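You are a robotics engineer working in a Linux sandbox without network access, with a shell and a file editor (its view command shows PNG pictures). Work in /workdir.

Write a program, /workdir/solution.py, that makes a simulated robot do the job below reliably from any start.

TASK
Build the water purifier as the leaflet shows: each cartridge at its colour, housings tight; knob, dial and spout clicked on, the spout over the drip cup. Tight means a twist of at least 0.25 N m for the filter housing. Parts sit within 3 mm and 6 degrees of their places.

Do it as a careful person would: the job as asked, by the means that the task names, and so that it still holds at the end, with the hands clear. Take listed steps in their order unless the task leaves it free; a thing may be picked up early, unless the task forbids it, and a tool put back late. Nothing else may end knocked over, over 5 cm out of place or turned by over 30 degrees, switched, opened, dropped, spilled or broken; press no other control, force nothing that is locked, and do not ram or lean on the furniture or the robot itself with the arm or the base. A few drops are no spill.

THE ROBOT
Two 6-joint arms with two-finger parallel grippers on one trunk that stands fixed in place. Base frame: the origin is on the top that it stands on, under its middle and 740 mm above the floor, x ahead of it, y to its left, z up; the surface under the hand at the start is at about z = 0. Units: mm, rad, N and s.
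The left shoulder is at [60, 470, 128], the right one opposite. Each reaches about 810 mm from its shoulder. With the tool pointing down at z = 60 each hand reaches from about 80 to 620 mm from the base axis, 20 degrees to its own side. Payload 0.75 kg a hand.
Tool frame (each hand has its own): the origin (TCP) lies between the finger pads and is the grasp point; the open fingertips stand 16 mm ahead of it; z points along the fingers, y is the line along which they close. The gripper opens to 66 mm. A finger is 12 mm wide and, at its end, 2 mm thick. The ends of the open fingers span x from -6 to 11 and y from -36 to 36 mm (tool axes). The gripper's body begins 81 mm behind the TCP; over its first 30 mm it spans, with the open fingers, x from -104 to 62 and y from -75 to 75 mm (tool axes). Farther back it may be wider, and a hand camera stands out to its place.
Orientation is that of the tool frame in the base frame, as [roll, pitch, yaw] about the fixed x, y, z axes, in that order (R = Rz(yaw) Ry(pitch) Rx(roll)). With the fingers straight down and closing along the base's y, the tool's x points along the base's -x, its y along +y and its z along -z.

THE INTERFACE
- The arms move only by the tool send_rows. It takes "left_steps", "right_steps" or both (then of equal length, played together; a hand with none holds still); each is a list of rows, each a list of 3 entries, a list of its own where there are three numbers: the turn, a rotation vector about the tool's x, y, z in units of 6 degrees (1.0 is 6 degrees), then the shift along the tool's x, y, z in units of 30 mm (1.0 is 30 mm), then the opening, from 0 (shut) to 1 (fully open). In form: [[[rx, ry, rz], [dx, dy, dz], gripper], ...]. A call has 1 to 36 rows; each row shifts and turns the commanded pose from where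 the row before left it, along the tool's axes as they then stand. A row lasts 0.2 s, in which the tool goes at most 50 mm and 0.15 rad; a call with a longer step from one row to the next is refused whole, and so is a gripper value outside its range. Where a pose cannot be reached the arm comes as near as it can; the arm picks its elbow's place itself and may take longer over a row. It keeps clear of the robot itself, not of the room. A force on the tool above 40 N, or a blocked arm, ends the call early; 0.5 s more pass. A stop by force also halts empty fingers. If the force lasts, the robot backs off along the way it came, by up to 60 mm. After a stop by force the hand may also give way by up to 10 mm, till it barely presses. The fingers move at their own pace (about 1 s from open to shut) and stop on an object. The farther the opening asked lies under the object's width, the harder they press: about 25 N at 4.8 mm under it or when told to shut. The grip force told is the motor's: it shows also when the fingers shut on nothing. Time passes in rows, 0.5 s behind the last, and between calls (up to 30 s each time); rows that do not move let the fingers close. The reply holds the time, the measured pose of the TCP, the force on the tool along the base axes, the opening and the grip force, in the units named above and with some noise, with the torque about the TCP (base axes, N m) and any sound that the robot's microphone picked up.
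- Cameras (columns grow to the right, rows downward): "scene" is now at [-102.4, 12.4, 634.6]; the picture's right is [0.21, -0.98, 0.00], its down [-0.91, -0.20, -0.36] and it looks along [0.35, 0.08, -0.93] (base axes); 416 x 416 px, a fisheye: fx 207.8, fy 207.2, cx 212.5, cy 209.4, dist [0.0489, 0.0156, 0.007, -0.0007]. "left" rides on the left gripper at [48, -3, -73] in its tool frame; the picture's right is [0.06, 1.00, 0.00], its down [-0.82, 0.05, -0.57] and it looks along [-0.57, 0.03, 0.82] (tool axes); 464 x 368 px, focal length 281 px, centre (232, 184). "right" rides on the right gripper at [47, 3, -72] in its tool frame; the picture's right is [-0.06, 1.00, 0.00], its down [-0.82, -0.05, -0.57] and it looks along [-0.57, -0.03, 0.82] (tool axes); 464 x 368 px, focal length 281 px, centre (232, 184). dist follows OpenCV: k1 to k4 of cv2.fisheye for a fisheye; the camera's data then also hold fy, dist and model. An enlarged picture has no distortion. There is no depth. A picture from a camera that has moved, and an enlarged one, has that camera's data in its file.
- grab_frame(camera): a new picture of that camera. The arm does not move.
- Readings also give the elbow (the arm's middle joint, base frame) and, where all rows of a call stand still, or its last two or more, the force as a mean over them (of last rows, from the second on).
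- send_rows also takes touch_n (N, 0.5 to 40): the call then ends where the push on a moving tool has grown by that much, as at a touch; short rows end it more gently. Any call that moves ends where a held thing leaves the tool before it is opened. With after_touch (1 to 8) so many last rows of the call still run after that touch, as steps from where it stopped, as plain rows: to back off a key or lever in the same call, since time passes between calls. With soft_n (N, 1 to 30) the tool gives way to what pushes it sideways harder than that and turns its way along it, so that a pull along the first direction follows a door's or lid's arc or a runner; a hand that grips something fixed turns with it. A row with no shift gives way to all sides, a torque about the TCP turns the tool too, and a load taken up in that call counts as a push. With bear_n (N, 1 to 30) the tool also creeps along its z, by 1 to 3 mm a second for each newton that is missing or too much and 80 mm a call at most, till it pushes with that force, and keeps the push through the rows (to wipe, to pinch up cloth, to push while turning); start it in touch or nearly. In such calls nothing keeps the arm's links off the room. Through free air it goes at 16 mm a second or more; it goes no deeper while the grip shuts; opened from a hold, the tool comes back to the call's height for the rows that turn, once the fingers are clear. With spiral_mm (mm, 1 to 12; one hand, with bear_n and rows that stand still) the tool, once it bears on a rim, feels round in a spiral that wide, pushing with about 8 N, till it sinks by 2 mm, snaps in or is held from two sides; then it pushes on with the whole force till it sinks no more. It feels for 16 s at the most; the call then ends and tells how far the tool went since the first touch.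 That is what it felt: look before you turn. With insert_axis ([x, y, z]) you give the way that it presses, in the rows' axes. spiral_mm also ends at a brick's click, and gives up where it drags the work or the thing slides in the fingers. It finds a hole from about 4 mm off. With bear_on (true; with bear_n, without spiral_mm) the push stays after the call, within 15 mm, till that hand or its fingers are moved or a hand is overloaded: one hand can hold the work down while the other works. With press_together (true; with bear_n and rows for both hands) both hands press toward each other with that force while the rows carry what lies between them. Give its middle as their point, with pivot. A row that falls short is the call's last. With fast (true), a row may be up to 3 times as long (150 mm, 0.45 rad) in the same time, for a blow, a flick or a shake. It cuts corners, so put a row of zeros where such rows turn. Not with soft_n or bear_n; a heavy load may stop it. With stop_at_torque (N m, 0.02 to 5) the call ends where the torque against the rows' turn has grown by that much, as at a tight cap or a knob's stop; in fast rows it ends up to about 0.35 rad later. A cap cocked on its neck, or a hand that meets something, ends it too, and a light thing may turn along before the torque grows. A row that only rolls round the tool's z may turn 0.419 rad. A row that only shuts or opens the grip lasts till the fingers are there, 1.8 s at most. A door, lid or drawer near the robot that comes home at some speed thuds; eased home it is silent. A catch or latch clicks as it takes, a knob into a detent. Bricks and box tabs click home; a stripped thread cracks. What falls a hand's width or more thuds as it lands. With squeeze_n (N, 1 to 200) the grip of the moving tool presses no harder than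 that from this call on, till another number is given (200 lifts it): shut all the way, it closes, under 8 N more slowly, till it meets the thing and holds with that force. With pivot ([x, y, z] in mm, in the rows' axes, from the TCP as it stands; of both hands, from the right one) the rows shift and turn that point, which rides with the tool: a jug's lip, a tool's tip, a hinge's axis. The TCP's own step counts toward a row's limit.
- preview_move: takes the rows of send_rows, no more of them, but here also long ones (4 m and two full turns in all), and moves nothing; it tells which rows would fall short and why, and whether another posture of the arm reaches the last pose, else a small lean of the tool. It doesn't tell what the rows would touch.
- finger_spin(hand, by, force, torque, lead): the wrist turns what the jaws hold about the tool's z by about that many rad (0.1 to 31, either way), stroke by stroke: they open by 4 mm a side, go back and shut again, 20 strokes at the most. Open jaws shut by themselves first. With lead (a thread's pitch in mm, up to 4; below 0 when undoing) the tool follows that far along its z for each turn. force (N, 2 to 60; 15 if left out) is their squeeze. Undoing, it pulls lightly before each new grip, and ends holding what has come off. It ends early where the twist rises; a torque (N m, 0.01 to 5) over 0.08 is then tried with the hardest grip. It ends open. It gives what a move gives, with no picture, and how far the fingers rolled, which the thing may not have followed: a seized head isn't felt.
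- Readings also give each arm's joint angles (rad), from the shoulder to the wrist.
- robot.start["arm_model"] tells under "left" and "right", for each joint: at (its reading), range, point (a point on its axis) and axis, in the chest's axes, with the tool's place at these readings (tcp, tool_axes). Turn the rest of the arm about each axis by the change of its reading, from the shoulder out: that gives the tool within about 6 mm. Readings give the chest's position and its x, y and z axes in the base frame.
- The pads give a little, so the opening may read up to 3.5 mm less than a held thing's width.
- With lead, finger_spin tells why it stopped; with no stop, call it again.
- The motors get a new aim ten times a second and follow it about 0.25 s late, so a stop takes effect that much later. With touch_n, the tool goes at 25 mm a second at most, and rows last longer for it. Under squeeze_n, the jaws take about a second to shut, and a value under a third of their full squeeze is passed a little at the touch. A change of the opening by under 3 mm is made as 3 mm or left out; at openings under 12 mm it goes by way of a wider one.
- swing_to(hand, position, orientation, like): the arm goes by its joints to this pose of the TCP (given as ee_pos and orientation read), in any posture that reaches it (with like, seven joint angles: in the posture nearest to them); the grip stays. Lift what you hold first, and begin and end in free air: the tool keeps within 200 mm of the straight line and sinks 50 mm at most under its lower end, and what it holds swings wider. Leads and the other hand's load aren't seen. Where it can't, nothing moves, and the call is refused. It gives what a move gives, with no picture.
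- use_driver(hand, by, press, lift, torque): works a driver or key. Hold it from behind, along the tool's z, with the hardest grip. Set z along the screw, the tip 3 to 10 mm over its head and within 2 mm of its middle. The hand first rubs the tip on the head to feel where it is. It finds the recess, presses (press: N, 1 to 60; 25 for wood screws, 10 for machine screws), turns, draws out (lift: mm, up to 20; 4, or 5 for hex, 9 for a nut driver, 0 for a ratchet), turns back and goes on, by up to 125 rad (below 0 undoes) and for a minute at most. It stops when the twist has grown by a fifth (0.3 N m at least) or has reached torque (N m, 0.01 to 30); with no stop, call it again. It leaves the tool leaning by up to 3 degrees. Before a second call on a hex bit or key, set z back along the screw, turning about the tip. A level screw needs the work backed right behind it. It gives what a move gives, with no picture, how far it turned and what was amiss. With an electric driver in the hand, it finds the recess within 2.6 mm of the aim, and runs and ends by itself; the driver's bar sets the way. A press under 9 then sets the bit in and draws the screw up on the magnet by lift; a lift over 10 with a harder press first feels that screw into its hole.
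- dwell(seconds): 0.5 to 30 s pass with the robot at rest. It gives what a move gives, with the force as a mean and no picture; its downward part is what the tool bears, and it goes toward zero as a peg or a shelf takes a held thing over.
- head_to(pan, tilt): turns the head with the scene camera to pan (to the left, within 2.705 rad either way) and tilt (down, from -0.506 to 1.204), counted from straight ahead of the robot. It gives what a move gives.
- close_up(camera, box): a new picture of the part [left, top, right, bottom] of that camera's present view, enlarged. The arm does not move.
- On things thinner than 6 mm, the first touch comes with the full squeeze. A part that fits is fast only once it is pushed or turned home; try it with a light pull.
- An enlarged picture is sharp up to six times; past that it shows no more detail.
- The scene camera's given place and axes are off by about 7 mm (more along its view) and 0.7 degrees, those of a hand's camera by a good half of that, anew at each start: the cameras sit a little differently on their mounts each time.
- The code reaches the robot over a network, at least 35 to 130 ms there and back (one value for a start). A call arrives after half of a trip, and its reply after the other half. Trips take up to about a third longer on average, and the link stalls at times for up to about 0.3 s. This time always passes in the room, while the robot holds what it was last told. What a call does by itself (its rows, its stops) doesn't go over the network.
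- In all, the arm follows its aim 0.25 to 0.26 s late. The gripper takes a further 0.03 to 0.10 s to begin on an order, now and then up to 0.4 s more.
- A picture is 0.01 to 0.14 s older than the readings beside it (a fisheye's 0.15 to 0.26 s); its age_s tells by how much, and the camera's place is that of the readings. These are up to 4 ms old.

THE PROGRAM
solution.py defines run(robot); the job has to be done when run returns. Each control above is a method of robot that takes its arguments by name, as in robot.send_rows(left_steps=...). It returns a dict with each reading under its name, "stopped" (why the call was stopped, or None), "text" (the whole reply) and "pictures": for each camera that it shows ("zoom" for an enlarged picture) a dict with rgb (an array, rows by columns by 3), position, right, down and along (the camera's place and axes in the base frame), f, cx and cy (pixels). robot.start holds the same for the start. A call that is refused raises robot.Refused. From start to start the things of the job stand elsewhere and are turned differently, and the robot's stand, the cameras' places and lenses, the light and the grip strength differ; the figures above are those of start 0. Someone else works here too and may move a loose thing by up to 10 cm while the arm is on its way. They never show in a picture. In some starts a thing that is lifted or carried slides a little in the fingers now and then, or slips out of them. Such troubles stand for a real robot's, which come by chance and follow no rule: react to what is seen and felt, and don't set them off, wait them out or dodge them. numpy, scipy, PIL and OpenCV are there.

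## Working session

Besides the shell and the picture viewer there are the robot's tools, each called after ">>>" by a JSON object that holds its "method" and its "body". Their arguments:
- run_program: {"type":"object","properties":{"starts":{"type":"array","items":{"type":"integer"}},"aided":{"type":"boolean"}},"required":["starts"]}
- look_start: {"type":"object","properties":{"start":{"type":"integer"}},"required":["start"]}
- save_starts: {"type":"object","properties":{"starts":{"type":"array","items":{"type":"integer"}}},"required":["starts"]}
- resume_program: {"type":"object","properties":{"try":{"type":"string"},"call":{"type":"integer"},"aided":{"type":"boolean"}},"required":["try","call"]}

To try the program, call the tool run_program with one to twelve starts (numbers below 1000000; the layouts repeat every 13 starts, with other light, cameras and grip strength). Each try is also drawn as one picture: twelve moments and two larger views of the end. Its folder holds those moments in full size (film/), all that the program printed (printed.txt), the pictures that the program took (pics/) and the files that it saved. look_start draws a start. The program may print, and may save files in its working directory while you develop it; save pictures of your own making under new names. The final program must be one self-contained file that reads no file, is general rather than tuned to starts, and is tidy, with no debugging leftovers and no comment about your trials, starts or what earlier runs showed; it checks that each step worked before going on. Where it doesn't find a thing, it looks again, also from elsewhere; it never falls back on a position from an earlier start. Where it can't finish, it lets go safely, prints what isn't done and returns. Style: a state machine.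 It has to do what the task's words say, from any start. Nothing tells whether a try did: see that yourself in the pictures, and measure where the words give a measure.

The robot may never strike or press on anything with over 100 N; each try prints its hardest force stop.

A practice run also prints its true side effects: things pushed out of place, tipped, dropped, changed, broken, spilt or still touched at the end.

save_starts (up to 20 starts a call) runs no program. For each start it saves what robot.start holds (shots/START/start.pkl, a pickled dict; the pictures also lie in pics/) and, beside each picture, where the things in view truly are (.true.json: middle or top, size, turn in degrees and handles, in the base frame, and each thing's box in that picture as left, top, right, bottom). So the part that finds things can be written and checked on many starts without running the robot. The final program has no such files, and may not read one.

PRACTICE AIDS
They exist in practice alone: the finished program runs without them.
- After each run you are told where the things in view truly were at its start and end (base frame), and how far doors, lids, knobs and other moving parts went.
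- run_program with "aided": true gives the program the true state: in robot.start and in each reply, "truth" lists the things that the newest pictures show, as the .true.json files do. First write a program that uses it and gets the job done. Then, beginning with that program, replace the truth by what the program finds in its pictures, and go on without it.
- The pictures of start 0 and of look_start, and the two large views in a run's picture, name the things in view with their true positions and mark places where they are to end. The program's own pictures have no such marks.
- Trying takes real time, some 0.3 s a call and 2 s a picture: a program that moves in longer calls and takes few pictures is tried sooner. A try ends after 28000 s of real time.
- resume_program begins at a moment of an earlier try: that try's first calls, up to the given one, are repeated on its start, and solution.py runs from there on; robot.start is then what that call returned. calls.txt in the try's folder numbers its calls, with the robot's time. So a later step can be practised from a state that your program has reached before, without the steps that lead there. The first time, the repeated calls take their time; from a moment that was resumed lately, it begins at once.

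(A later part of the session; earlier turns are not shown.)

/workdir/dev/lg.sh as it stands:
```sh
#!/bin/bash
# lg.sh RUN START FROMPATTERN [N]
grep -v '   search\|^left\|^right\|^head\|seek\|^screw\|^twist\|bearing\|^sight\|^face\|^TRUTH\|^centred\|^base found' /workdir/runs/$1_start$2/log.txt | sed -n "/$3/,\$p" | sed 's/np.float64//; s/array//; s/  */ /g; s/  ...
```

View /tmp/a.png

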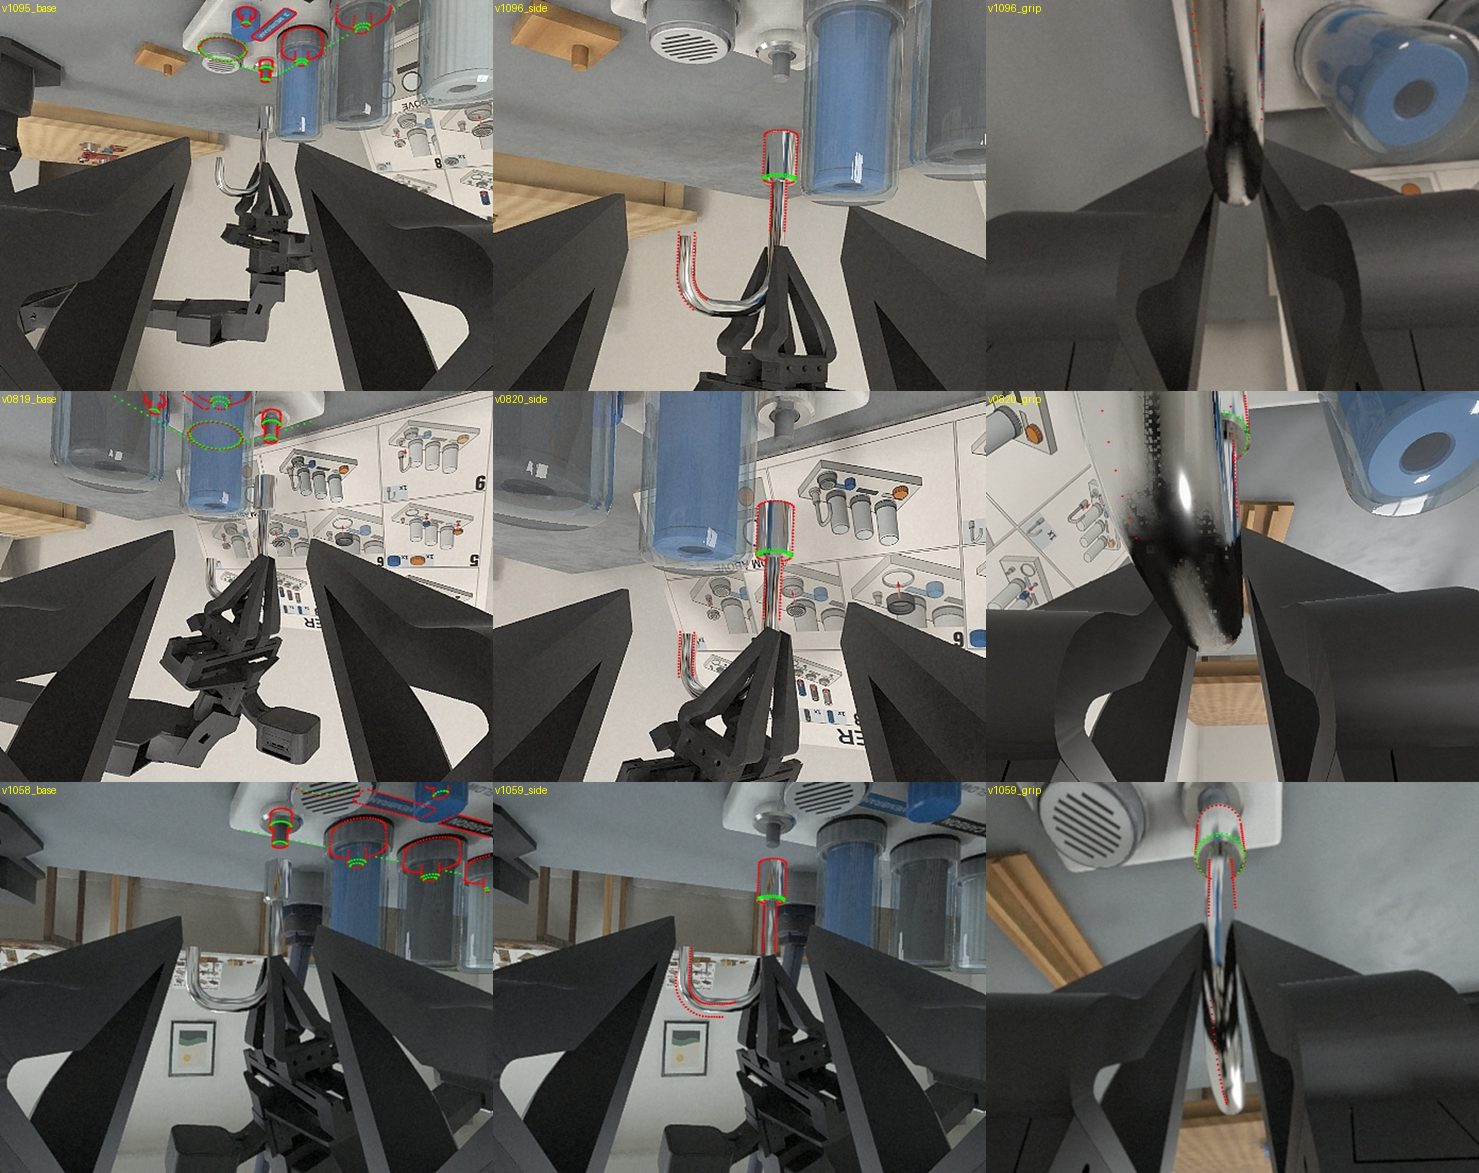

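```bash
cd /workdir/dev; cat > s1.py <<'EOF'
import glob,re,sys,collections
lo=int(sys.argv[1])
out=collections.defaultdict(list)
for d in sorted(glob.glob('/workdir/runs/*_start*')):
    r=int(d.split('/')[-1][:3])
    if r<lo: continue
    try: L=open(d+'/log.txt').read().split('\n')
    except: continue
    part=None; n=None
    for l in L:
        if l.startswith('PLAN'): part=re.match(r'PLAN (.*?) (left|right)',l).group(1).rstrip(' 123')
        if l.startswith('-- '):
            if n is not None: out[part].append((d.split('/')[-1],n)); n=None
            if ' insert ' in l: n=0
        if n is not None and l.startswith('centred'): n+=1
for p,v in out.items():
    print(p,sorted(collections.Counter(n for _,n in v).items()))
print([(d,n) for d,n in out['spout'] if n>1])
EOF
python3 s1.py 36; grep -n "TROUBLE" ../runs/053_start79/log.txt | head -4;  ./lg.sh 053 79 'PLAN filter housing 1' 30 | cut -c1-170
```

```text
spout collar [(1, 35), (2, 4), (3, 9), (4, 1)]
spout [(1, 62), (2, 7), (3, 2), (4, 2), (5, 2), (6, 1), (8, 1), (9, 1), (12, 2), (14, 5)]
sediment cartridge [(1, 27), (2, 2), (3, 2)]
carbon cartridge [(1, 30), (2, 1)]
membrane cartridge [(1, 26), (2, 2), (3, 2)]
filter housing [(2, 77), (3, 2), (6, 1), (10, 1), (13, 1), (15, 1)]
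month dial [(1, 26), (2, 4), (3, 8), (4, 3), (5, 4), (6, 2), (9, 1), (14, 54)]
flow knob [(1, 26), (2, 4), (3, 7), (4, 6), (5, 3), (6, 1), (7, 1), (9, 1)]
drip cup [(1, 36), (2, 1), (3, 3), (4, 1)]
drip grille [(0, 1), (1, 42), (3, 1), (14, 3), (15, 1)]
[('042_start1004', 2), ('042_start1006', 14), ('042_start1006', 9), ('042_start1006', 4), ('043_start52', 2), ('043_start55', 3), ('046_start65', 14), ('046_start65', 5), ('046_start67', 5), ('046_start73', 3), ('047_start3001', 2), ('047_start3004', 2), ('047_start3005', 2), ('047_start3008', 2), ('052_start6509', 12), ('053_start74', 14), ('053_start75', 2), ('053_start76', 6), ('053_start79', 4), ('053_start82', 14), ('053_start82', 12), ('053_start82', 14), ('053_start82', 8)]
496:TROUBLE screw the filter housing 1 does not take the thread
511:TROUBLE lift the right arm was stopped: stopped in row 9 (right hand): the held thing left the tool; the commanded pose is now the measured one
610:TROUBLE screw the filter housing 3 does not take the thread
854:TROUBLE align the base is not to be seen
PLAN filter housing 1 right merit 0.92 seat leans 28 65 from [ 408.89 -312.48 28.98] truth [-1.1 0. -0.3 90.2 91. ]
355:approach 357:locate 358:grasp grasp err 0.9 opening 52.8 force 32.7 shift [1.69 0.32 0.55]
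364:lift 365:bring 366:align grip 0.57/0.63 vis 0.36 [-0.84 1.48 1.79 -0.63 -0.27 4.19] opening 52.8 truth [-2.8 1.7 -1.6 3. 1. ] before [ 0.4 1.1 -0.6 0.7 1. ]
380:insert down to 99 [-0.17 -0.37 98.62] [0.8, 0.5, -2.2]
down to 8 [-0. 0.98 11.71] [0.5, 0.4, 1.8]
down to 8 [-0.15 1.17 11.74] [1.4, 0.2, 2.4]
393:release 395:inspect 395:choose 395:seize stroke right 37 [ 212.24 -121.12 140. ] 0.0 door 0.0 0.0 0.1961188857016181
398:screw  ! 400 stopped in row 18 (right hand): the torque grew by the amount asked; the commanded pose is now the measured one []
407:screw  ! 409 stopped in row 14 (right hand): the torque grew by the amount asked; the commanded pose is now the measured one []
416:screw 422:screw 428:screw 432:screw 441:screw 450:screw 459:screw TROUBLE screw the filter housing 1 does not take the thread
466:retreat 471:choose 471:survey 480:plan PLAN filter housing 1 right merit 1.88 seat leans 0 0 from [ 212.24 -121.12 41. ] truth [-2. 1. 9.5 0. 0. ]
480:approach 482:locate 484:grasp grasp err 0.9 opening 53.0 force 33.2 shift [-0.29 0.43 0.07]
489:lift  ! 490 stopped in row 9 (right hand): the held thing left the tool; the commanded pose is now the measured one []
TROUBLE lift the right arm was stopped: stopped in row 9 (right hand): the held thing left the tool; the commanded pose is now the measured one
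491:retreat 493:review fallen: level 0.59 leaning 0.59 [ -2.8 -2.1 -10.9 0.5 0. ] [ -5. -4.3 -14.5 4.9 0. ]
495:inspect 495:choose 495:seize stroke right 37 [ 212.24 -121.12 140. ] 0.0 door 0.0 0.0 0.1961188857016181
499:screw 505:screw 511:screw 517:screw  ! 521 stopped in row 4 (right hand): the torque grew by the amount asked; the commanded pose is now the measured one []
526:leave_housing 528:choose 528:survey 537:plan PLAN filter housing 3 right merit 1.29 (([ 230., -320.]), (0.0)) leans 19 75 from [ 447.08 -243.28 28.86] truth [ 0.1 0.2
537:approach 539:locate 540:grasp grasp err 0.5 opening 52.8 force 33.0 shift [ 0.18 -0.06 0.04]
545:lift 546:bring 547:align grip 0.47/0.55 vis 0.35 [-0.28 3.27 0.53 0.68 -0.92 3.12] opening 52.8 truth [-5.3 -1.5 -2.4 4. 1. ] before [-5.3 -2.5 -1.5 0.7 1. ]
552:set_down down to -2 [ 1.75 -1.05 -0.76] [-1.6, -1.4, 2.4]
554:release 556:inspect 557:survey 566:plan PLAN filter housing 3 right merit 1.60 seat leans 17 16 from [ 231.29 -320.25 -3.68] truth [-4.5 -2.1 -4.2 0.7 0. ]
566:approach 568:locate 570:grasp grasp err 0.6 opening 53.3 force 32.6 shift [0.84 0.94 0.6 ]
577:lift 578:bring 579:align grip 0.57/0.60 vis 0.63 [ 0.08 -0.59 -0.01 0.34 0.23 -0.29] opening 52.8 truth [ 2.5 -0.3 -0.7 0.3 1. ] before [ 2.6 -0.2 -0.8 0.3 1. ]
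585:insert down to 99 [ 1.33 1.04 91.28] [6.5, 14.3, 4.0]
down to 8 [ 0.2 0.24 12.63] [-1.8, -2.7, -2.2]
down to 8 [ 0.11 -0.36 11.86] [-2.6, -4.9, -2.9]
603:release 605:inspect 605:choose 605:seize stroke left 37 [217.5 44.34 140. ] 0.0 door 0.0 0.0 0.10761029907981848
613:screw  ! 615 stopped in row 11 (left hand): the torque grew by the amount asked; the commanded pose is now the measured one []
622:screw 628:screw 634:screw 638:screw 647:screw 656:screw 665:screw TROUBLE screw the filter housing 3 does not take the thread
```

```bash
cd /workdir/dev; grep "^screw\|^twist\|TROUBLE\|^stroke\|TRUTH filter" ../runs/053_start79/log.txt | cut -c1-170 | head -60; python3 - <<'EOF'
exec(open('s1.py').read().split("for p,v in out")[0].replace("int(sys.argv[1])","36"))
import collections
print(collections.Counter(d for d,n in out['month dial'] if n>4)); print([(d,n) for d,n in out['filter housing'] if n>3]);print([(d,n) for d,n in out['flow knob'] if n>3])
EOF
```

```text
TRUTH filter housing 2 [-32.  33.] z[41.0, 154.0] tilt 0 yaw -162 base [243.0, -8.0, 28.0] 87.0
stroke right 37 [215.3  -37.18 140.  ] 0.0 door 0.0 0.0 0.128439689629706
screw None turned 4.71 [-0.33, 0.06, 0.11] 52.8
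screw None turned 9.42 [0.45, -0.37, -0.14] 52.8
screw None turned 14.13 [-0.2, 0.07, 0.07] 52.8
twist [-0.21, 0.0, 0.35] 0.14283833532813237
twist [-0.21, 0.12, 0.6] 0.15577859217326417
screw stopped in row 4 (right hand): the torque grew by the amount asked; the commanded pose is now the measured one turned 17.12 [-0.21, 0.12, 0.6] 52.8
TRUTH filter housing 2 [-32.  33.] z[31.0, 144.0] tilt 0 yaw 11 base [243.0, -8.0, 28.0] 87.0
TRUTH filter housing 1 [-116.   33.] z[31.0, 144.0] tilt 0 yaw -130 ; [-32.  33.] z[31.0, 144.0] tilt 0 yaw 11 base [243.0, -8.0, 28.0] 87.0
stroke right 37 [ 212.24 -121.12  140.  ] 0.0 door 0.0 0.0 0.1961188857016181
twist [-0.13, 0.02, 0.04] -0.4603216753190314
twist [0.1, -0.02, 0.09] -0.43466905743680256
twist [0.12, 0.0, 0.05] -0.4120698483992225
screw stopped in row 18 (right hand): the torque grew by the amount asked; the commanded pose is now the measured one turned 2.35 [0.12, 0.0, 0.05] 53.3
twist [0.14, 0.0, 0.09] -1.1138266214513795
twist [0.11, -0.02, 0.03] -1.0912980268844101
twist [0.1, -0.01, 0.07] -1.0689624768275638
screw stopped in row 14 (right hand): the torque grew by the amount asked; the commanded pose is now the measured one turned 4.05 [0.1, -0.01, 0.07] 53.0
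screw None turned 8.75 [0.25, -0.05, 0.15] 53.0
screw None turned 13.46 [0.17, -0.14, 0.1] 53.5
screw None turned 14.20 [-0.05, -0.09, 0.16] 53.8
screw None turned 18.91 [0.2, -0.07, 0.02] 53.3
screw None turned 23.62 [0.03, 0.07, 0.01] 52.8
screw None turned 28.33 [-0.05, 0.05, 0.07] 52.8
screw None turned 33.04 [0.06, 0.07, -0.01] 52.8
TROUBLE screw the filter housing 1 does not take the thread
TROUBLE lift the right arm was stopped: stopped in row 9 (right hand): the held thing left the tool; the commanded pose is now the measured one
TRUTH filter housing 1 [-115.   34.] z[41.0, 154.0] tilt 0 yaw -210 ; [-31.  34.] z[31.0, 144.0] tilt 0 yaw 11 base [243.0, -11.0, 28.0] 87.0
stroke right 37 [ 212.24 -121.12  140.  ] 0.0 door 0.0 0.0 0.1961188857016181
screw None turned 4.71 [0.16, 0.25, 0.03] 52.8
screw None turned 9.42 [-0.05, 0.42, 0.04] 52.6
screw None turned 14.12 [0.41, -0.15, -0.1] 52.8
twist [0.3, -0.05, 0.34] -0.7520237506803499
twist [0.1, 0.18, 0.6] -0.7380691577456044
screw stopped in row 4 (right hand): the torque grew by the amount asked; the commanded pose is now the measured one turned 16.16 [0.1, 0.18, 0.6] 52.8
TRUTH filter housing 1 [-115.   34.] z[31.0, 144.0] tilt 0 yaw -37 ; [-31.  34.] z[31.0, 144.0] tilt 0 yaw 11 base [243.0, -11.0, 28.0] 87.0
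TRUTH filter housing 3 [-115.   34.] z[31.0, 144.0] tilt 0 yaw -37 ; [-31.  34.] z[31.0, 144.0] tilt 0 yaw 11 base [243.0, -11.0, 28.0] 87.0
TRUTH filter housing 3 [52. 35.] z[31.0, 144.0] tilt 0 yaw 29 ; [-116.   34.] z[31.0, 144.0] tilt 0 yaw -37 ; [-32.  34.] z[31.0, 144.0] tilt 0 yaw 11 base [243.0, -10.0,
stroke left 37 [217.5   44.34 140.  ] 0.0 door 0.0 0.0 0.10761029907981848
twist [-0.09, -0.04, 0.13] 1.3477146883658195
twist [-0.09, -0.07, 0.08] 1.3251011225029388
twist [-0.03, -0.01, 0.09] 1.3002682582909977
screw stopped in row 11 (left hand): the torque grew by the amount asked; the commanded pose is now the measured one turned 1.49 [-0.03, -0.01, 0.09] 53.0
screw None turned 6.19 [-0.17, 0.02, 0.11] 52.8
screw None turned 10.89 [-0.04, -0.04, 0.09] 52.8
screw None turned 14.20 [0.04, 0.07, 0.05] 52.8
screw None turned 18.90 [-0.18, -0.03, 0.03] 53.5
screw None turned 23.62 [-0.29, -0.01, 0.11] 53.5
screw None turned 28.33 [-0.24, -0.21, -0.01] 53.3
screw None turned 33.03 [-0.19, -0.05, 0.07] 53.0
TROUBLE screw the filter housing 3 does not take the thread
TRUTH filter housing 3 [53. 34.] z[41.0, 154.0] tilt 0 yaw -59 ; [-115.   35.] z[31.0, 144.0] tilt 0 yaw -38 ; [-31.  34.] z[31.0, 144.0] tilt 0 yaw 11 base [243.0, -8.0,
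stroke left 37 [217.5   44.34 140.  ] 0.0 door 0.0 0.0 0.10761029907981848
screw None turned 4.71 [-0.12, -0.23, -0.01] 52.8
screw None turned 9.42 [0.34, -0.16, 0.06] 52.8
screw None turned 14.12 [0.2, -0.01, 0.05] 53.0
twist [0.03, -0.06, 0.17] 2.4077928763043417
twist [-0.05, -0.2, 0.2] 2.3886307148329395
twist [-0.06, -0.21, 0.15] 2.368221576976348
Counter({'050_start4000': 19, '050_start4005': 18, '050_start4001': 17, '046_start67': 1, '046_start73': 1, '047_start3010': 1, '051_start6007': 1, '052_start4009': 1, '053_start80': 1, '053_start81': 1})
[('043_start60', 6), ('043_start60', 15), ('043_start60', 10), ('043_start63', 13)]
[('043_start54', 4), ('046_start64', 6), ('046_start66', 7), ('046_start67', 5), ('047_start3005', 4), ('050_start4003', 9), ('051_start6007', 4), ('053_start75', 5), ('053_start79', 4), ('053_start80', 4), ('053_start81', 5), ('053_start82', 4)]
```

```bash
cd /workdir/dev; ./lg.sh 053 79 'housing 3 does not take' 12 | cut -c1-200; sed -n '/^-- 395 choose/,/^-- 422 /p' ../runs/053_start79/texts.txt | cut -c1-200 | head; grep -n "^39[5-9] \|^4[01][0-9] \|^48[4-9] \|^49[0-1] " ../runs/053_start79/texts.txt | cut -c1-230; grep -c "does not take the thread" ../runs/0[34]*/log.txt ../runs/05*/log.txt | grep -v ":0"
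```

```text
TROUBLE screw the filter housing 3 does not take the thread
672:retreat 677:choose 677:survey 686:plan PLAN filter housing 3 left merit 1.66 seat leans 24 24 from [217.5 44.34 41. ] truth [-1.2 -0.3 9.5 0. 0. ]
686:approach 688:locate 690:grasp grasp err 0.9 opening 53.3 force 32.9 shift [-0.44 0.84 -0.19]
694:lift 695:bring 696:align grip 0.66/0.60 vis 0.72 [ 0.67 0.55 0.34 0.33 -0.48 -0.68] opening 53.0 truth [ 0.5 3.4 -1.4 1.1 1. ] before [ 0.5 4.3 -2.1 0.3 1. ]
702:insert down to 99 [ 0.75 -0.65 98.15] [2.8, -5.5, 0.7]
down to 8 [-0.7 -0.3 10.08] [4.0, -5.3, 5.5]
down to 8 [-0.31 -0.75 9.95] [2.4, -3.1, 3.7]
709:release 711:inspect 711:choose 711:seize stroke left 37 [217.5 44.34 140. ] 0.0 door 0.0 0.0 0.10761029907981848
715:screw 721:screw 727:screw 733:screw  ! 735 stopped in row 14 (left hand): the torque grew by the amount asked; the commanded pose is now the measured one []
742:screw  ! 747 stopped in row 7 (left hand): the torque grew by the amount asked; the commanded pose is now the measured one []
752:leave_housing 754:choose 754:survey 763:plan PLAN month dial right merit 1.93 seat leans 16 16 from [ 136.33 -289.28 -0.02] truth [ 0.6 1.2 -0. 0. 0. ]
763:approach 765:locate 767:grasp grasp err 0.8 opening 38.4 force 32.2 shift [-0.21 -0.47 0.02]
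858:395 send_rows {'right_steps': 9} 672.9 right joints allow a turn about the tool's z of: [5.236, -0.698]
864:396 send_rows {'right_steps': 1, 'squeeze_n': 200} 674.0 right joints allow a turn about the tool's z of: [5.236, -0.698]
865:397 send_rows {'right_steps': 22} 679.1 right joints allow a turn about the tool's z of: [5.76, -0.175]
866:398 send_rows {'right_steps': 12, 'touch_n': 20} 682.4 right joints allow a turn about the tool's z of: [5.76, -0.175]
868:399 send_rows {'right_steps': 1, 'squeeze_n': 200} 684.2 right joints allow a turn about the tool's z of: [5.76, -0.175]
869:400 send_rows {'right_steps': 19, 'stop_at_torque': 0.15} 691.7 right joints allow a turn about the tool's z of: [3.491, -2.618]|stopped in row 18 (right hand): the torque grew by the amount asked; the commanded pose is now th
870:401 swing_to {'hand': 'right', 'position': [202.92, -125.27, 151.96], 'like': [1.14, 0.07, 0.0, 1.74, 0.08, 1.33, -0.45], 'orientation': [3.08, 0.03, -1.58]} 692.5 
871:402 send_rows {'right_steps': 4} 694.0 right joints allow a turn about the tool's z of: [3.491, -2.618]
873:403 send_rows {'right_steps': 4} 695.4 right joints allow a turn about the tool's z of: [3.316, -2.618]
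875:404 send_rows {'right_steps': 4} 697.0 right joints allow a turn about the tool's z of: [3.316, -2.618]
878:405 send_rows {'right_steps': 1, 'squeeze_n': 200} 698.1 right joints allow a turn about the tool's z of: [3.316, -2.618]
879:406 swing_to {'hand': 'right', 'position': [203.52, -124.88, 151.97], 'like': [1.14, 0.07, 0.0, 1.74, 0.07, 1.33, -0.39], 'orientation': [3.08, 0.03, -1.63]} 698.9 
880:407 send_rows {'right_steps': 22} 703.9 right joints allow a turn about the tool's z of: [5.76, -0.175]
882:408 send_rows {'right_steps': 1, 'squeeze_n': 200} 705.6 right joints allow a turn about the tool's z of: [5.76, -0.175]
883:409 send_rows {'right_steps': 19, 'stop_at_torque': 0.15} 710.9 right joints allow a turn about the tool's z of: [4.014, -1.92]|stopped in row 14 (right hand): the torque grew by the amount asked; the commanded pose is now the
884:410 swing_to {'hand': 'right', 'position': [203.67, -125.01, 148.97], 'like': [1.13, 0.08, 0.0, 1.75, 0.08, 1.32, -1.11], 'orientation': [3.11, 0.07, -0.92]} 711.7 
885:411 send_rows {'right_steps': 4} 713.1 right joints allow a turn about the tool's z of: [4.014, -1.92]
887:412 send_rows {'right_steps': 4} 714.5 right joints allow a turn about the tool's z of: [4.014, -1.92]
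889:413 send_rows {'right_steps': 4} 716.0 right joints allow a turn about the tool's z of: [4.014, -1.92]
892:414 send_rows {'right_steps': 1, 'squeeze_n': 200} 717.0 right joints allow a turn about the tool's z of: [4.014, -1.92]
893:415 swing_to {'hand': 'right', 'position': [203.56, -124.62, 149.28], 'like': [1.13, 0.08, 0.0, 1.74, 0.08, 1.32, -1.05], 'orientation': [3.1, 0.07, -0.98]} 717.8 
894:416 send_rows {'right_steps': 17} 721.8 right joints allow a turn about the tool's z of: [5.76, -0.175]
896:417 send_rows {'right_steps': 1, 'squeeze_n': 200} 723.4 right joints allow a turn about the tool's z of: [5.76, -0.175]
897:418 send_rows {'right_steps': 19, 'stop_at_torque': 0.15} 729.4 right joints allow a turn about the tool's z of: [3.142, -2.793]
898:419 send_rows {'right_steps': 18, 'stop_at_torque': 0.15} 734.0 right joints allow a turn about the tool's z of: [1.047, -4.887]
985:484 close_up {'camera': 'right', 'box': [66, 0, 388, 255]} None 
989:485 send_rows {'right_steps': 6} 1012.7 right joints allow a turn about the tool's z of: [2.967, -2.967]
990:486 send_rows {'right_steps': 11, 'touch_n': 25} 1015.8 right joints allow a turn about the tool's z of: [2.967, -2.967]
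991:487 send_rows {'right_steps': 1} 1016.6 right joints allow a turn about the tool's z of: [2.967, -2.967]
992:488 send_rows {'right_steps': 1} 1017.4 right joints allow a turn about the tool's z of: [2.967, -2.967]
993:489 send_rows {'right_steps': 1, 'squeeze_n': 200} 1018.9 right joints allow a turn about the tool's z of: [2.967, -2.967]
996:490 send_rows {'right_steps': 18} 1021.9 right joints allow a turn about the tool's z of: [2.967, -2.967]|stopped in row 9 (right hand): the held thing left the tool; the commanded pose is now the measured one
997:491 swing_to {'hand': 'right', 'position': [200.31, -130.98, 211.96], 'like': [1.14, 0.02, 0.0, 1.6, 0.07, 1.51, -0.01], 'orientation': [3.07, 0.01, -2.0]} 1022.7 
../runs/053_start79/log.txt:2
```

```bash
cd /workdir/dev; grep -n "^80[4-9] \|^81[0-9] \|^82[0-9] \|^83[0-3] \|^# centred\|^# down" ../runs/053_start74/texts.txt | awk -F: '$1>1560' | cut -c1-200 | sed -n '/:805 /,/:833 /p' | sed 's/joints allow a turn.*of: //' ; grep -n "note(" src/*.py | cut -c1-160; python3 - <<'EOF'
import numpy as np
np.set_printoptions(precision=1,suppress=True,linewidth=220)
L=[l.split() for l in open('/workdir/runs/053_start74/sag.txt') if l.startswith('right')]
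A=np.array([[float(x) for x in l[1:]] for l in L])
i=[k for k in range(len(A)) if A[k,0]==0]
# last block with jaw shut
j=len(A)-1
while A[j,0]!=0: j-=1
k=j
while A[k,0]==0: k-=1
for r in A[k:k+22]:
    aim,rd,last,way,drift,fr,F=r[1:7],r[7:13],r[13:19],r[19:25],r[25:31],r[31:37],r[37:]
    print('miss',(last-rd)*1000,'way',way.astype(int),'drift',drift*1000,'F',F)
print(A[k+3,7:13].round(2).tolist())
EOF
```

```text
1615:805 send_rows {'right_steps': 8} 1311.3 right [1.396, -4.538]
1617:806 send_rows {'right_steps': 25} 1317.0 right [3.84, -2.094]
1619:807 grab_frame {'camera': 'right'} None 
1621:808 close_up {'camera': 'scene', 'box': [105, 195, 231, 321]} None 
1622:809 close_up {'camera': 'scene', 'box': [125, 124, 227, 226]} None 
1623:810 close_up {'camera': 'scene', 'box': [214, 197, 336, 319]} None 
1624:811 close_up {'camera': 'scene', 'box': [213, 125, 314, 225]} None 
1625:812 close_up {'camera': 'scene', 'box': [28, 200, 139, 311]} None 
1626:813 close_up {'camera': 'scene', 'box': [56, 126, 155, 225]} None 
1627:814 close_up {'camera': 'scene', 'box': [299, 200, 408, 309]} None 
1628:815 close_up {'camera': 'scene', 'box': [281, 127, 378, 225]} None 
1630:816 send_rows {'left_steps': 18} 1323.1 left [4.363, -1.571]
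1631:817 grab_frame {'camera': 'left'} None 
1632:818 close_up {'camera': 'left', 'box': [83, 14, 374, 245]} None 
1633:819 send_rows {'left_steps': 18} 1327.4 left [2.967, -3.142]
1635:820 grab_frame {'camera': 'right'} None 
1639:821 send_rows {'right_steps': 9, 'touch_n': 20} 1330.7 right [3.84, -2.094]
1640:822 send_rows {'right_steps': 1} 1331.5 right [3.84, -2.094]
1641:823 send_rows {'right_steps': 1} 1332.2 right [3.84, -2.094]
1642:824 send_rows {'right_steps': 1} 1333.0 right [3.84, -2.094]
1643:825 send_rows {'right_steps': 1} 1333.8 right [3.84, -2.094]
1644:# centred 6.6 [-2.9  -2.76 13.76]
1645:826 send_rows {'right_steps': 5, 'touch_n': 20} 1336.2 right [3.84, -2.094]
1646:# down to 8 [-2.18  1.42 14.13] [-2.2, -1.3, 0.7]
1647:827 send_rows {'right_steps': 5, 'touch_n': 20} 1337.8 right [3.84, -2.094]
1648:# down to 8 [-2.32  1.02 14.02] [-6.4, -6.0, -0.4]
1649:828 send_rows {'right_steps': 4, 'touch_n': 20} 1339.3 right [3.84, -2.094]
1650:# centred 5.3 [-1.02 -3.51 21.88]
1651:829 send_rows {'right_steps': 7, 'touch_n': 20} 1341.8 right [3.84, -2.094]
1652:# down to 8 [-0.29  1.85 13.55] [-0.2, 0.3, 3.8]
1653:830 send_rows {'right_steps': 5, 'touch_n': 20} 1343.5 right [3.84, -2.094]
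1654:# down to 8 [ 1.17  3.45 13.68] [10.3, 9.3, 7.7]
1655:831 send_rows {'right_steps': 4, 'touch_n': 20} 1345.0 right [3.84, -2.094]
1656:832 send_rows {'right_steps': 1} 1345.8 right [3.84, -2.094]
1657:833 send_rows {'right_steps': 1} 1346.7 right [3.84, -2.094]
src/40_arm.py:229:        note(self, last, way)  #dev
miss [-0.1  2.5 -2.1  0.9  1.5 -2.2] way [-1 -1  1  0  0  0] drift [-3.9  0.2 -5.9 -2.   3.4 -4.7] F [1.7 7.  0.2]
miss [-1.3  0.9 -3.8  2.4  4.3 -0.9] way [-1 -1 -1  1 -1 -1] drift [-3.5  1.7 -6.4 -1.7  2.9 -6.4] F [-1.1 -1.5  0.3]
miss [ 2.   4.6 -8.5 -4.2  5.9  2.3] way [-1 -1 -1  1  1 -1] drift [-2.5  1.4 -5.2 -0.   3.4 -4.1] F [-0.2 -0.3 -0.9]
miss [  0.9  39.5 -68.   -3.8  26.9  19.3] way [-1  1 -1  1  1 -1] drift [-0.1  0.2 -0.6 -0.2  0.4 -0.1] F [-11.4 -11.4  -5.8]
miss [ -0.5   2.8 -19.9   1.3   6.   -0.7] way [-1 -1  1  1 -1 -1] drift [ 0.3  4.3 -4.5 -1.4  4.4  4.1] F [-0.2 -0.6 -2.5]
miss [ 0.3 -1.1 -2.8  1.2 -8.4  1.1] way [ 0 -1 -1  0  0  0] drift [ -0.1   6.3 -12.9  -0.5   8.6   3.6] F [-0.5 -0.4 -3.5]
miss [  1.    6.4 -15.3  -0.8   8.9   4.7] way [ 1  1 -1  0  0  0] drift [ -0.1   5.5 -14.8  -0.5   1.8   3.6] F [-10.3  -9.1  -4.1]
miss [-1.2 -0.4  3.7  1.4  4.8 -1.5] way [ 1  0 -1  0  0  0] drift [  0.6  10.  -23.2  -0.5   9.    7.9] F [10.2  7.9  2.4]
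miss [  0.2   2.9 -20.    0.    2.2   3.7] way [ 0 -1  1  0  0  0] drift [ -0.2  10.  -20.7  -0.5  13.4   7.9] F [14.5 12.4  2.1]
miss [ -0.2  16.5 -13.3  -9.1   5.4   0.3] way [-1  1  1  1 -1 -1] drift [ -0.2  10.4 -25.3  -0.4  13.9  10. ] F [-2.2 -1.3  0.7]
miss [ 0.1 11.8 -4.2 -8.2 -2.9 -0.1] way [ 0  1 -1 -1  1  0] drift [ -0.1   9.1 -22.   -0.4  12.1   8.7] F [-6.4 -6.  -0.4]
miss [ 0.7 11.  -5.7  5.4 -9.4 -1.4] way [-1  1 -1 -1  1  1] drift [ -0.1   9.1 -22.   -0.4  12.1   8.7] F [-11.1 -10.5  -3.8]
miss [-0.3 10.8 -4.7 -5.4  4.8  2.2] way [ 1  1  1  1 -1 -1] drift [  0.2  11.1 -17.1   2.2   3.6   5.1] F [-0.2  0.3  3.8]
miss [-0.4 10.9 -5.8 -5.4 13.7  2.4] way [ 0  1 -1 -1  1  1] drift [  0.2   9.6 -14.9   1.9   3.1   4.5] F [10.3  9.3  7.7]
miss [-0.8  1.6 -3.5 -0.8  5.   0.8] way [ 1  1 -1 -1  1  1] drift [  0.2   9.6 -14.9   1.9   3.1   4.5] F [6.1 6.1 1.7]
miss [-1.4 -0.3 -5.4  1.1  2.6 -1.6] way [-1 -1  1  0  0  0] drift [ -0.3  10.7 -17.3   1.4   6.6   5. ] F [ 9.6 10.1  2.4]
miss [-1.1 -1.  -0.9  2.3  8.  -1.4] way [-1 -1 -1  0  0  0] drift [ -1.3  10.5 -21.1   1.4   9.4   2.9] F [9.8 8.8 0.3]
miss [  1.1   2.5 -16.3  -2.8   4.8   2.9] way [ 0 -1  1  0  0  0] drift [ -2.1   9.8 -21.7   3.9  15.9   2.9] F [10.6  9.7  2.2]
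miss [ 1.1  9.4  0.4 -2.6 -5.   1.4] way [ 0  1  1  1 -1 -1] drift [ -1.8  10.  -26.2   0.9  17.6   5.1] F [-0.4  0.9  1.1]
miss [-0.5  7.2  4.4 -0.4 -7.7  2.4] way [ 1  1  0 -1 -1  1] drift [ -1.6   8.7 -22.8   0.8  15.3   4.5] F [5.3 4.2 3.2]
miss [-0.5  0.8 -7.9  2.1 -7.4  4.9] way [-1  0 -1 -1  1  1] drift [ -1.6   8.7 -22.8   0.8  15.3   4.5] F [-5.2 -4.2 -2.9]
miss [ 0.5  6.5  3.5 -3.1  3.6 -1.2] way [ 0 -1  1  1 -1 -1] drift [ -1.7   7.6 -24.6   2.    8.8   6.9] F [3.2 2.8 4.3]
[0.76, 0.82, 0.5, 0.36, 1.54, -0.82]
```

```bash
cd /workdir/dev; grep -n -A1 "^STUB\|^POST\|^HEAD\|^SEAT\|^DECK\|^HOVER\|^LIFT" src/*.py | cut -c1-220; sed -n 1,200p src/10_geometry.py | grep -A7 "^def carry\|^def spread_over\|^def grid\|^def span\|^def nudged\|^def shifted\|def hides\|^def step_between" | grep -v "^--\|^$"; sed -n '/^def stance_quality/,/^def [a-z_]*(/p' src/50_planning.py
```

```text
src/20_shapes.py:105:DECK = 26.0
src/20_shapes.py:106:HEAD = Lathe([(0, 0, 0), (22.6, 0, 0), (23.5, 14.7, 0), (7.3, 14.7, 0), (7.3, 27.8, 0.2), (5.3, 30, 0.3), (0, 30, 0)],
src/20_shapes.py-107-             DARK_INSIDE)
src/20_shapes.py:108:POST = Lathe([(0, 0, 0), (9, 0, 0), (9, 2, 0), (4, 2, 0), (4, 11.8, 0.2), (0, 11.8, 0)], DARK_INSIDE, 1.5)
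src/20_shapes.py:109:STUB = Lathe([(0, 0, 0), (8.7, 0, 0), (8.7, 10.3, 0.2), (6, 10.3, 0), (6, 25, 0.2), (0, 25, 0)], DARK_INSIDE, 1.5)
src/20_shapes.py:110:SEAT = Lathe([(27.7, 0, -1), (30, 0, -1), (30, 5, 0.3), (28, 5, 0.3)], pitch=5)
src/20_shapes.py-111-
--
src/50_planning.py:4:HOVER = 10.0  # under a part that waits over its place
src/50_planning.py:5:LIFT = 25.0  # off the table
src/50_planning.py-6-HOOK_TILTS = 13 * DEG, 7 * DEG  # of a ring, as it is dipped over its head and as it is let go
--
src/80_job.py:11:HEAD_POSES = ((0.0, 1.0), (0.35, 0.85), (-0.35, 1.15))
src/80_job.py-12-# The hands' views of the base for the calibration: lean, roll, distance and place along the base.
def carry(pose, points):
    """Points of a pose's own frame in the outer frame."""
    return np.asarray(points, float) @ pose[:3, :3].T + pose[:3, 3]
def shifted(pose, by):
    return pose_of(pose[..., :3, :3], pose[..., :3, 3] + by)
def nudged(pose, step):
    """The pose turned about its own origin by step[:3] and shifted by step[3:], in outer axes."""
    step = np.asarray(step, float)
    return pose_of(rotation(step[..., :3]) @ pose[:3, :3], pose[:3, 3] + step[..., 3:])
def step_between(a, b):
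    """The step that nudges pose a onto pose b."""
    return np.r_[rotation_vector(b[:3, :3] @ a[:3, :3].T), b[:3, 3] - a[:3, 3]]
def heading(pose):
    return np.arctan2(pose[1, 0], pose[0, 0])
def grid(*axes):
    return np.stack(np.meshgrid(*axes, indexing="ij"), -1).reshape(-1, len(axes))
def span(half, step):
    count = int(half / step)
    return np.arange(-count, count + 1) * step
@dataclass
class Solid:
    """A cylinder (radius, half height) or a box (three half sizes) about a pose."""
    def hides(self, points, eye, margin):
        """Whether the lines of sight from the eye to the points pass through the solid."""
        back = inverse(self.pose)
        p = carry(back, points)
        d = carry(back, eye) - p
        d[np.abs(d) < 1e-9] = 1e-9
        half = np.add(self.half, margin)
        flat = slice(2, 3) if len(half) == 2 else slice(0, 3)
def stance_quality(arm, tools, rise, opening, solids, shut=None):
    """How well the arm can stand at tool poses, come to them along the fingers, shut them so far
    and rise from them: at most 2, and minus infinity if it cannot."""
    if len(tools) > 400:
        return np.concatenate([stance_quality(arm, some, rise, opening, solids, shut)
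                               for some in np.array_split(tools, len(tools) // 300 + 1)])
    ways = np.stack([tools, backed(tools), shifted(tools, rise * UP), backed(tools, BACK_OFF / 2),
                     shifted(tools, rise / 2 * UP)], 1)
    q, room = arm.solve(ways)
    room = room.min(1)
    able = (room > 0) & (np.ptp(q, axis=1).max(1) < 1.0)
    if shut is not None:
        able &= clearance(spread_over(tools, hand_points(shut)[:TIP_POINTS]), solids) > 0
    quality = np.full(len(tools), -np.inf)
    if able.any():
        points = hand_points(opening)
        tips = spread_over(shifted(tools[able], 6 * UP), points[:TIP_POINTS])
        tips = np.minimum(clearance(tips, solids), tips[..., 2].min(-1))
        rest = arm_clearance(arm, q[able], points[TIP_POINTS:], solids).min(1)
        twist = np.abs(q[able, 0, 3]) * 0.15 + np.abs(q[able, 0, 5]) * 0.05 + np.abs(tools[able, 2, 1])
        least = np.minimum(tips + 1, rest)
        cramped = np.select([least > 5, least > -1], [0, CRAMPED + 0.3 * (5 - least)], np.inf)
        folded = np.linalg.norm((spread_over(ways[able, :3], points[FINGER_POINTS:]) - arm.shoulder)[..., :2], axis=-1)
        cramped += np.clip((FOLDED - folded.min((1, 2))) / 10, 0, 3)
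        quality[able] = np.minimum(room[able] / 0.3, 1) ** 0.5 + np.minimum(rest / 25, 1) - twist - cramped
    return quality


def hooked(grasps, tilt):
```

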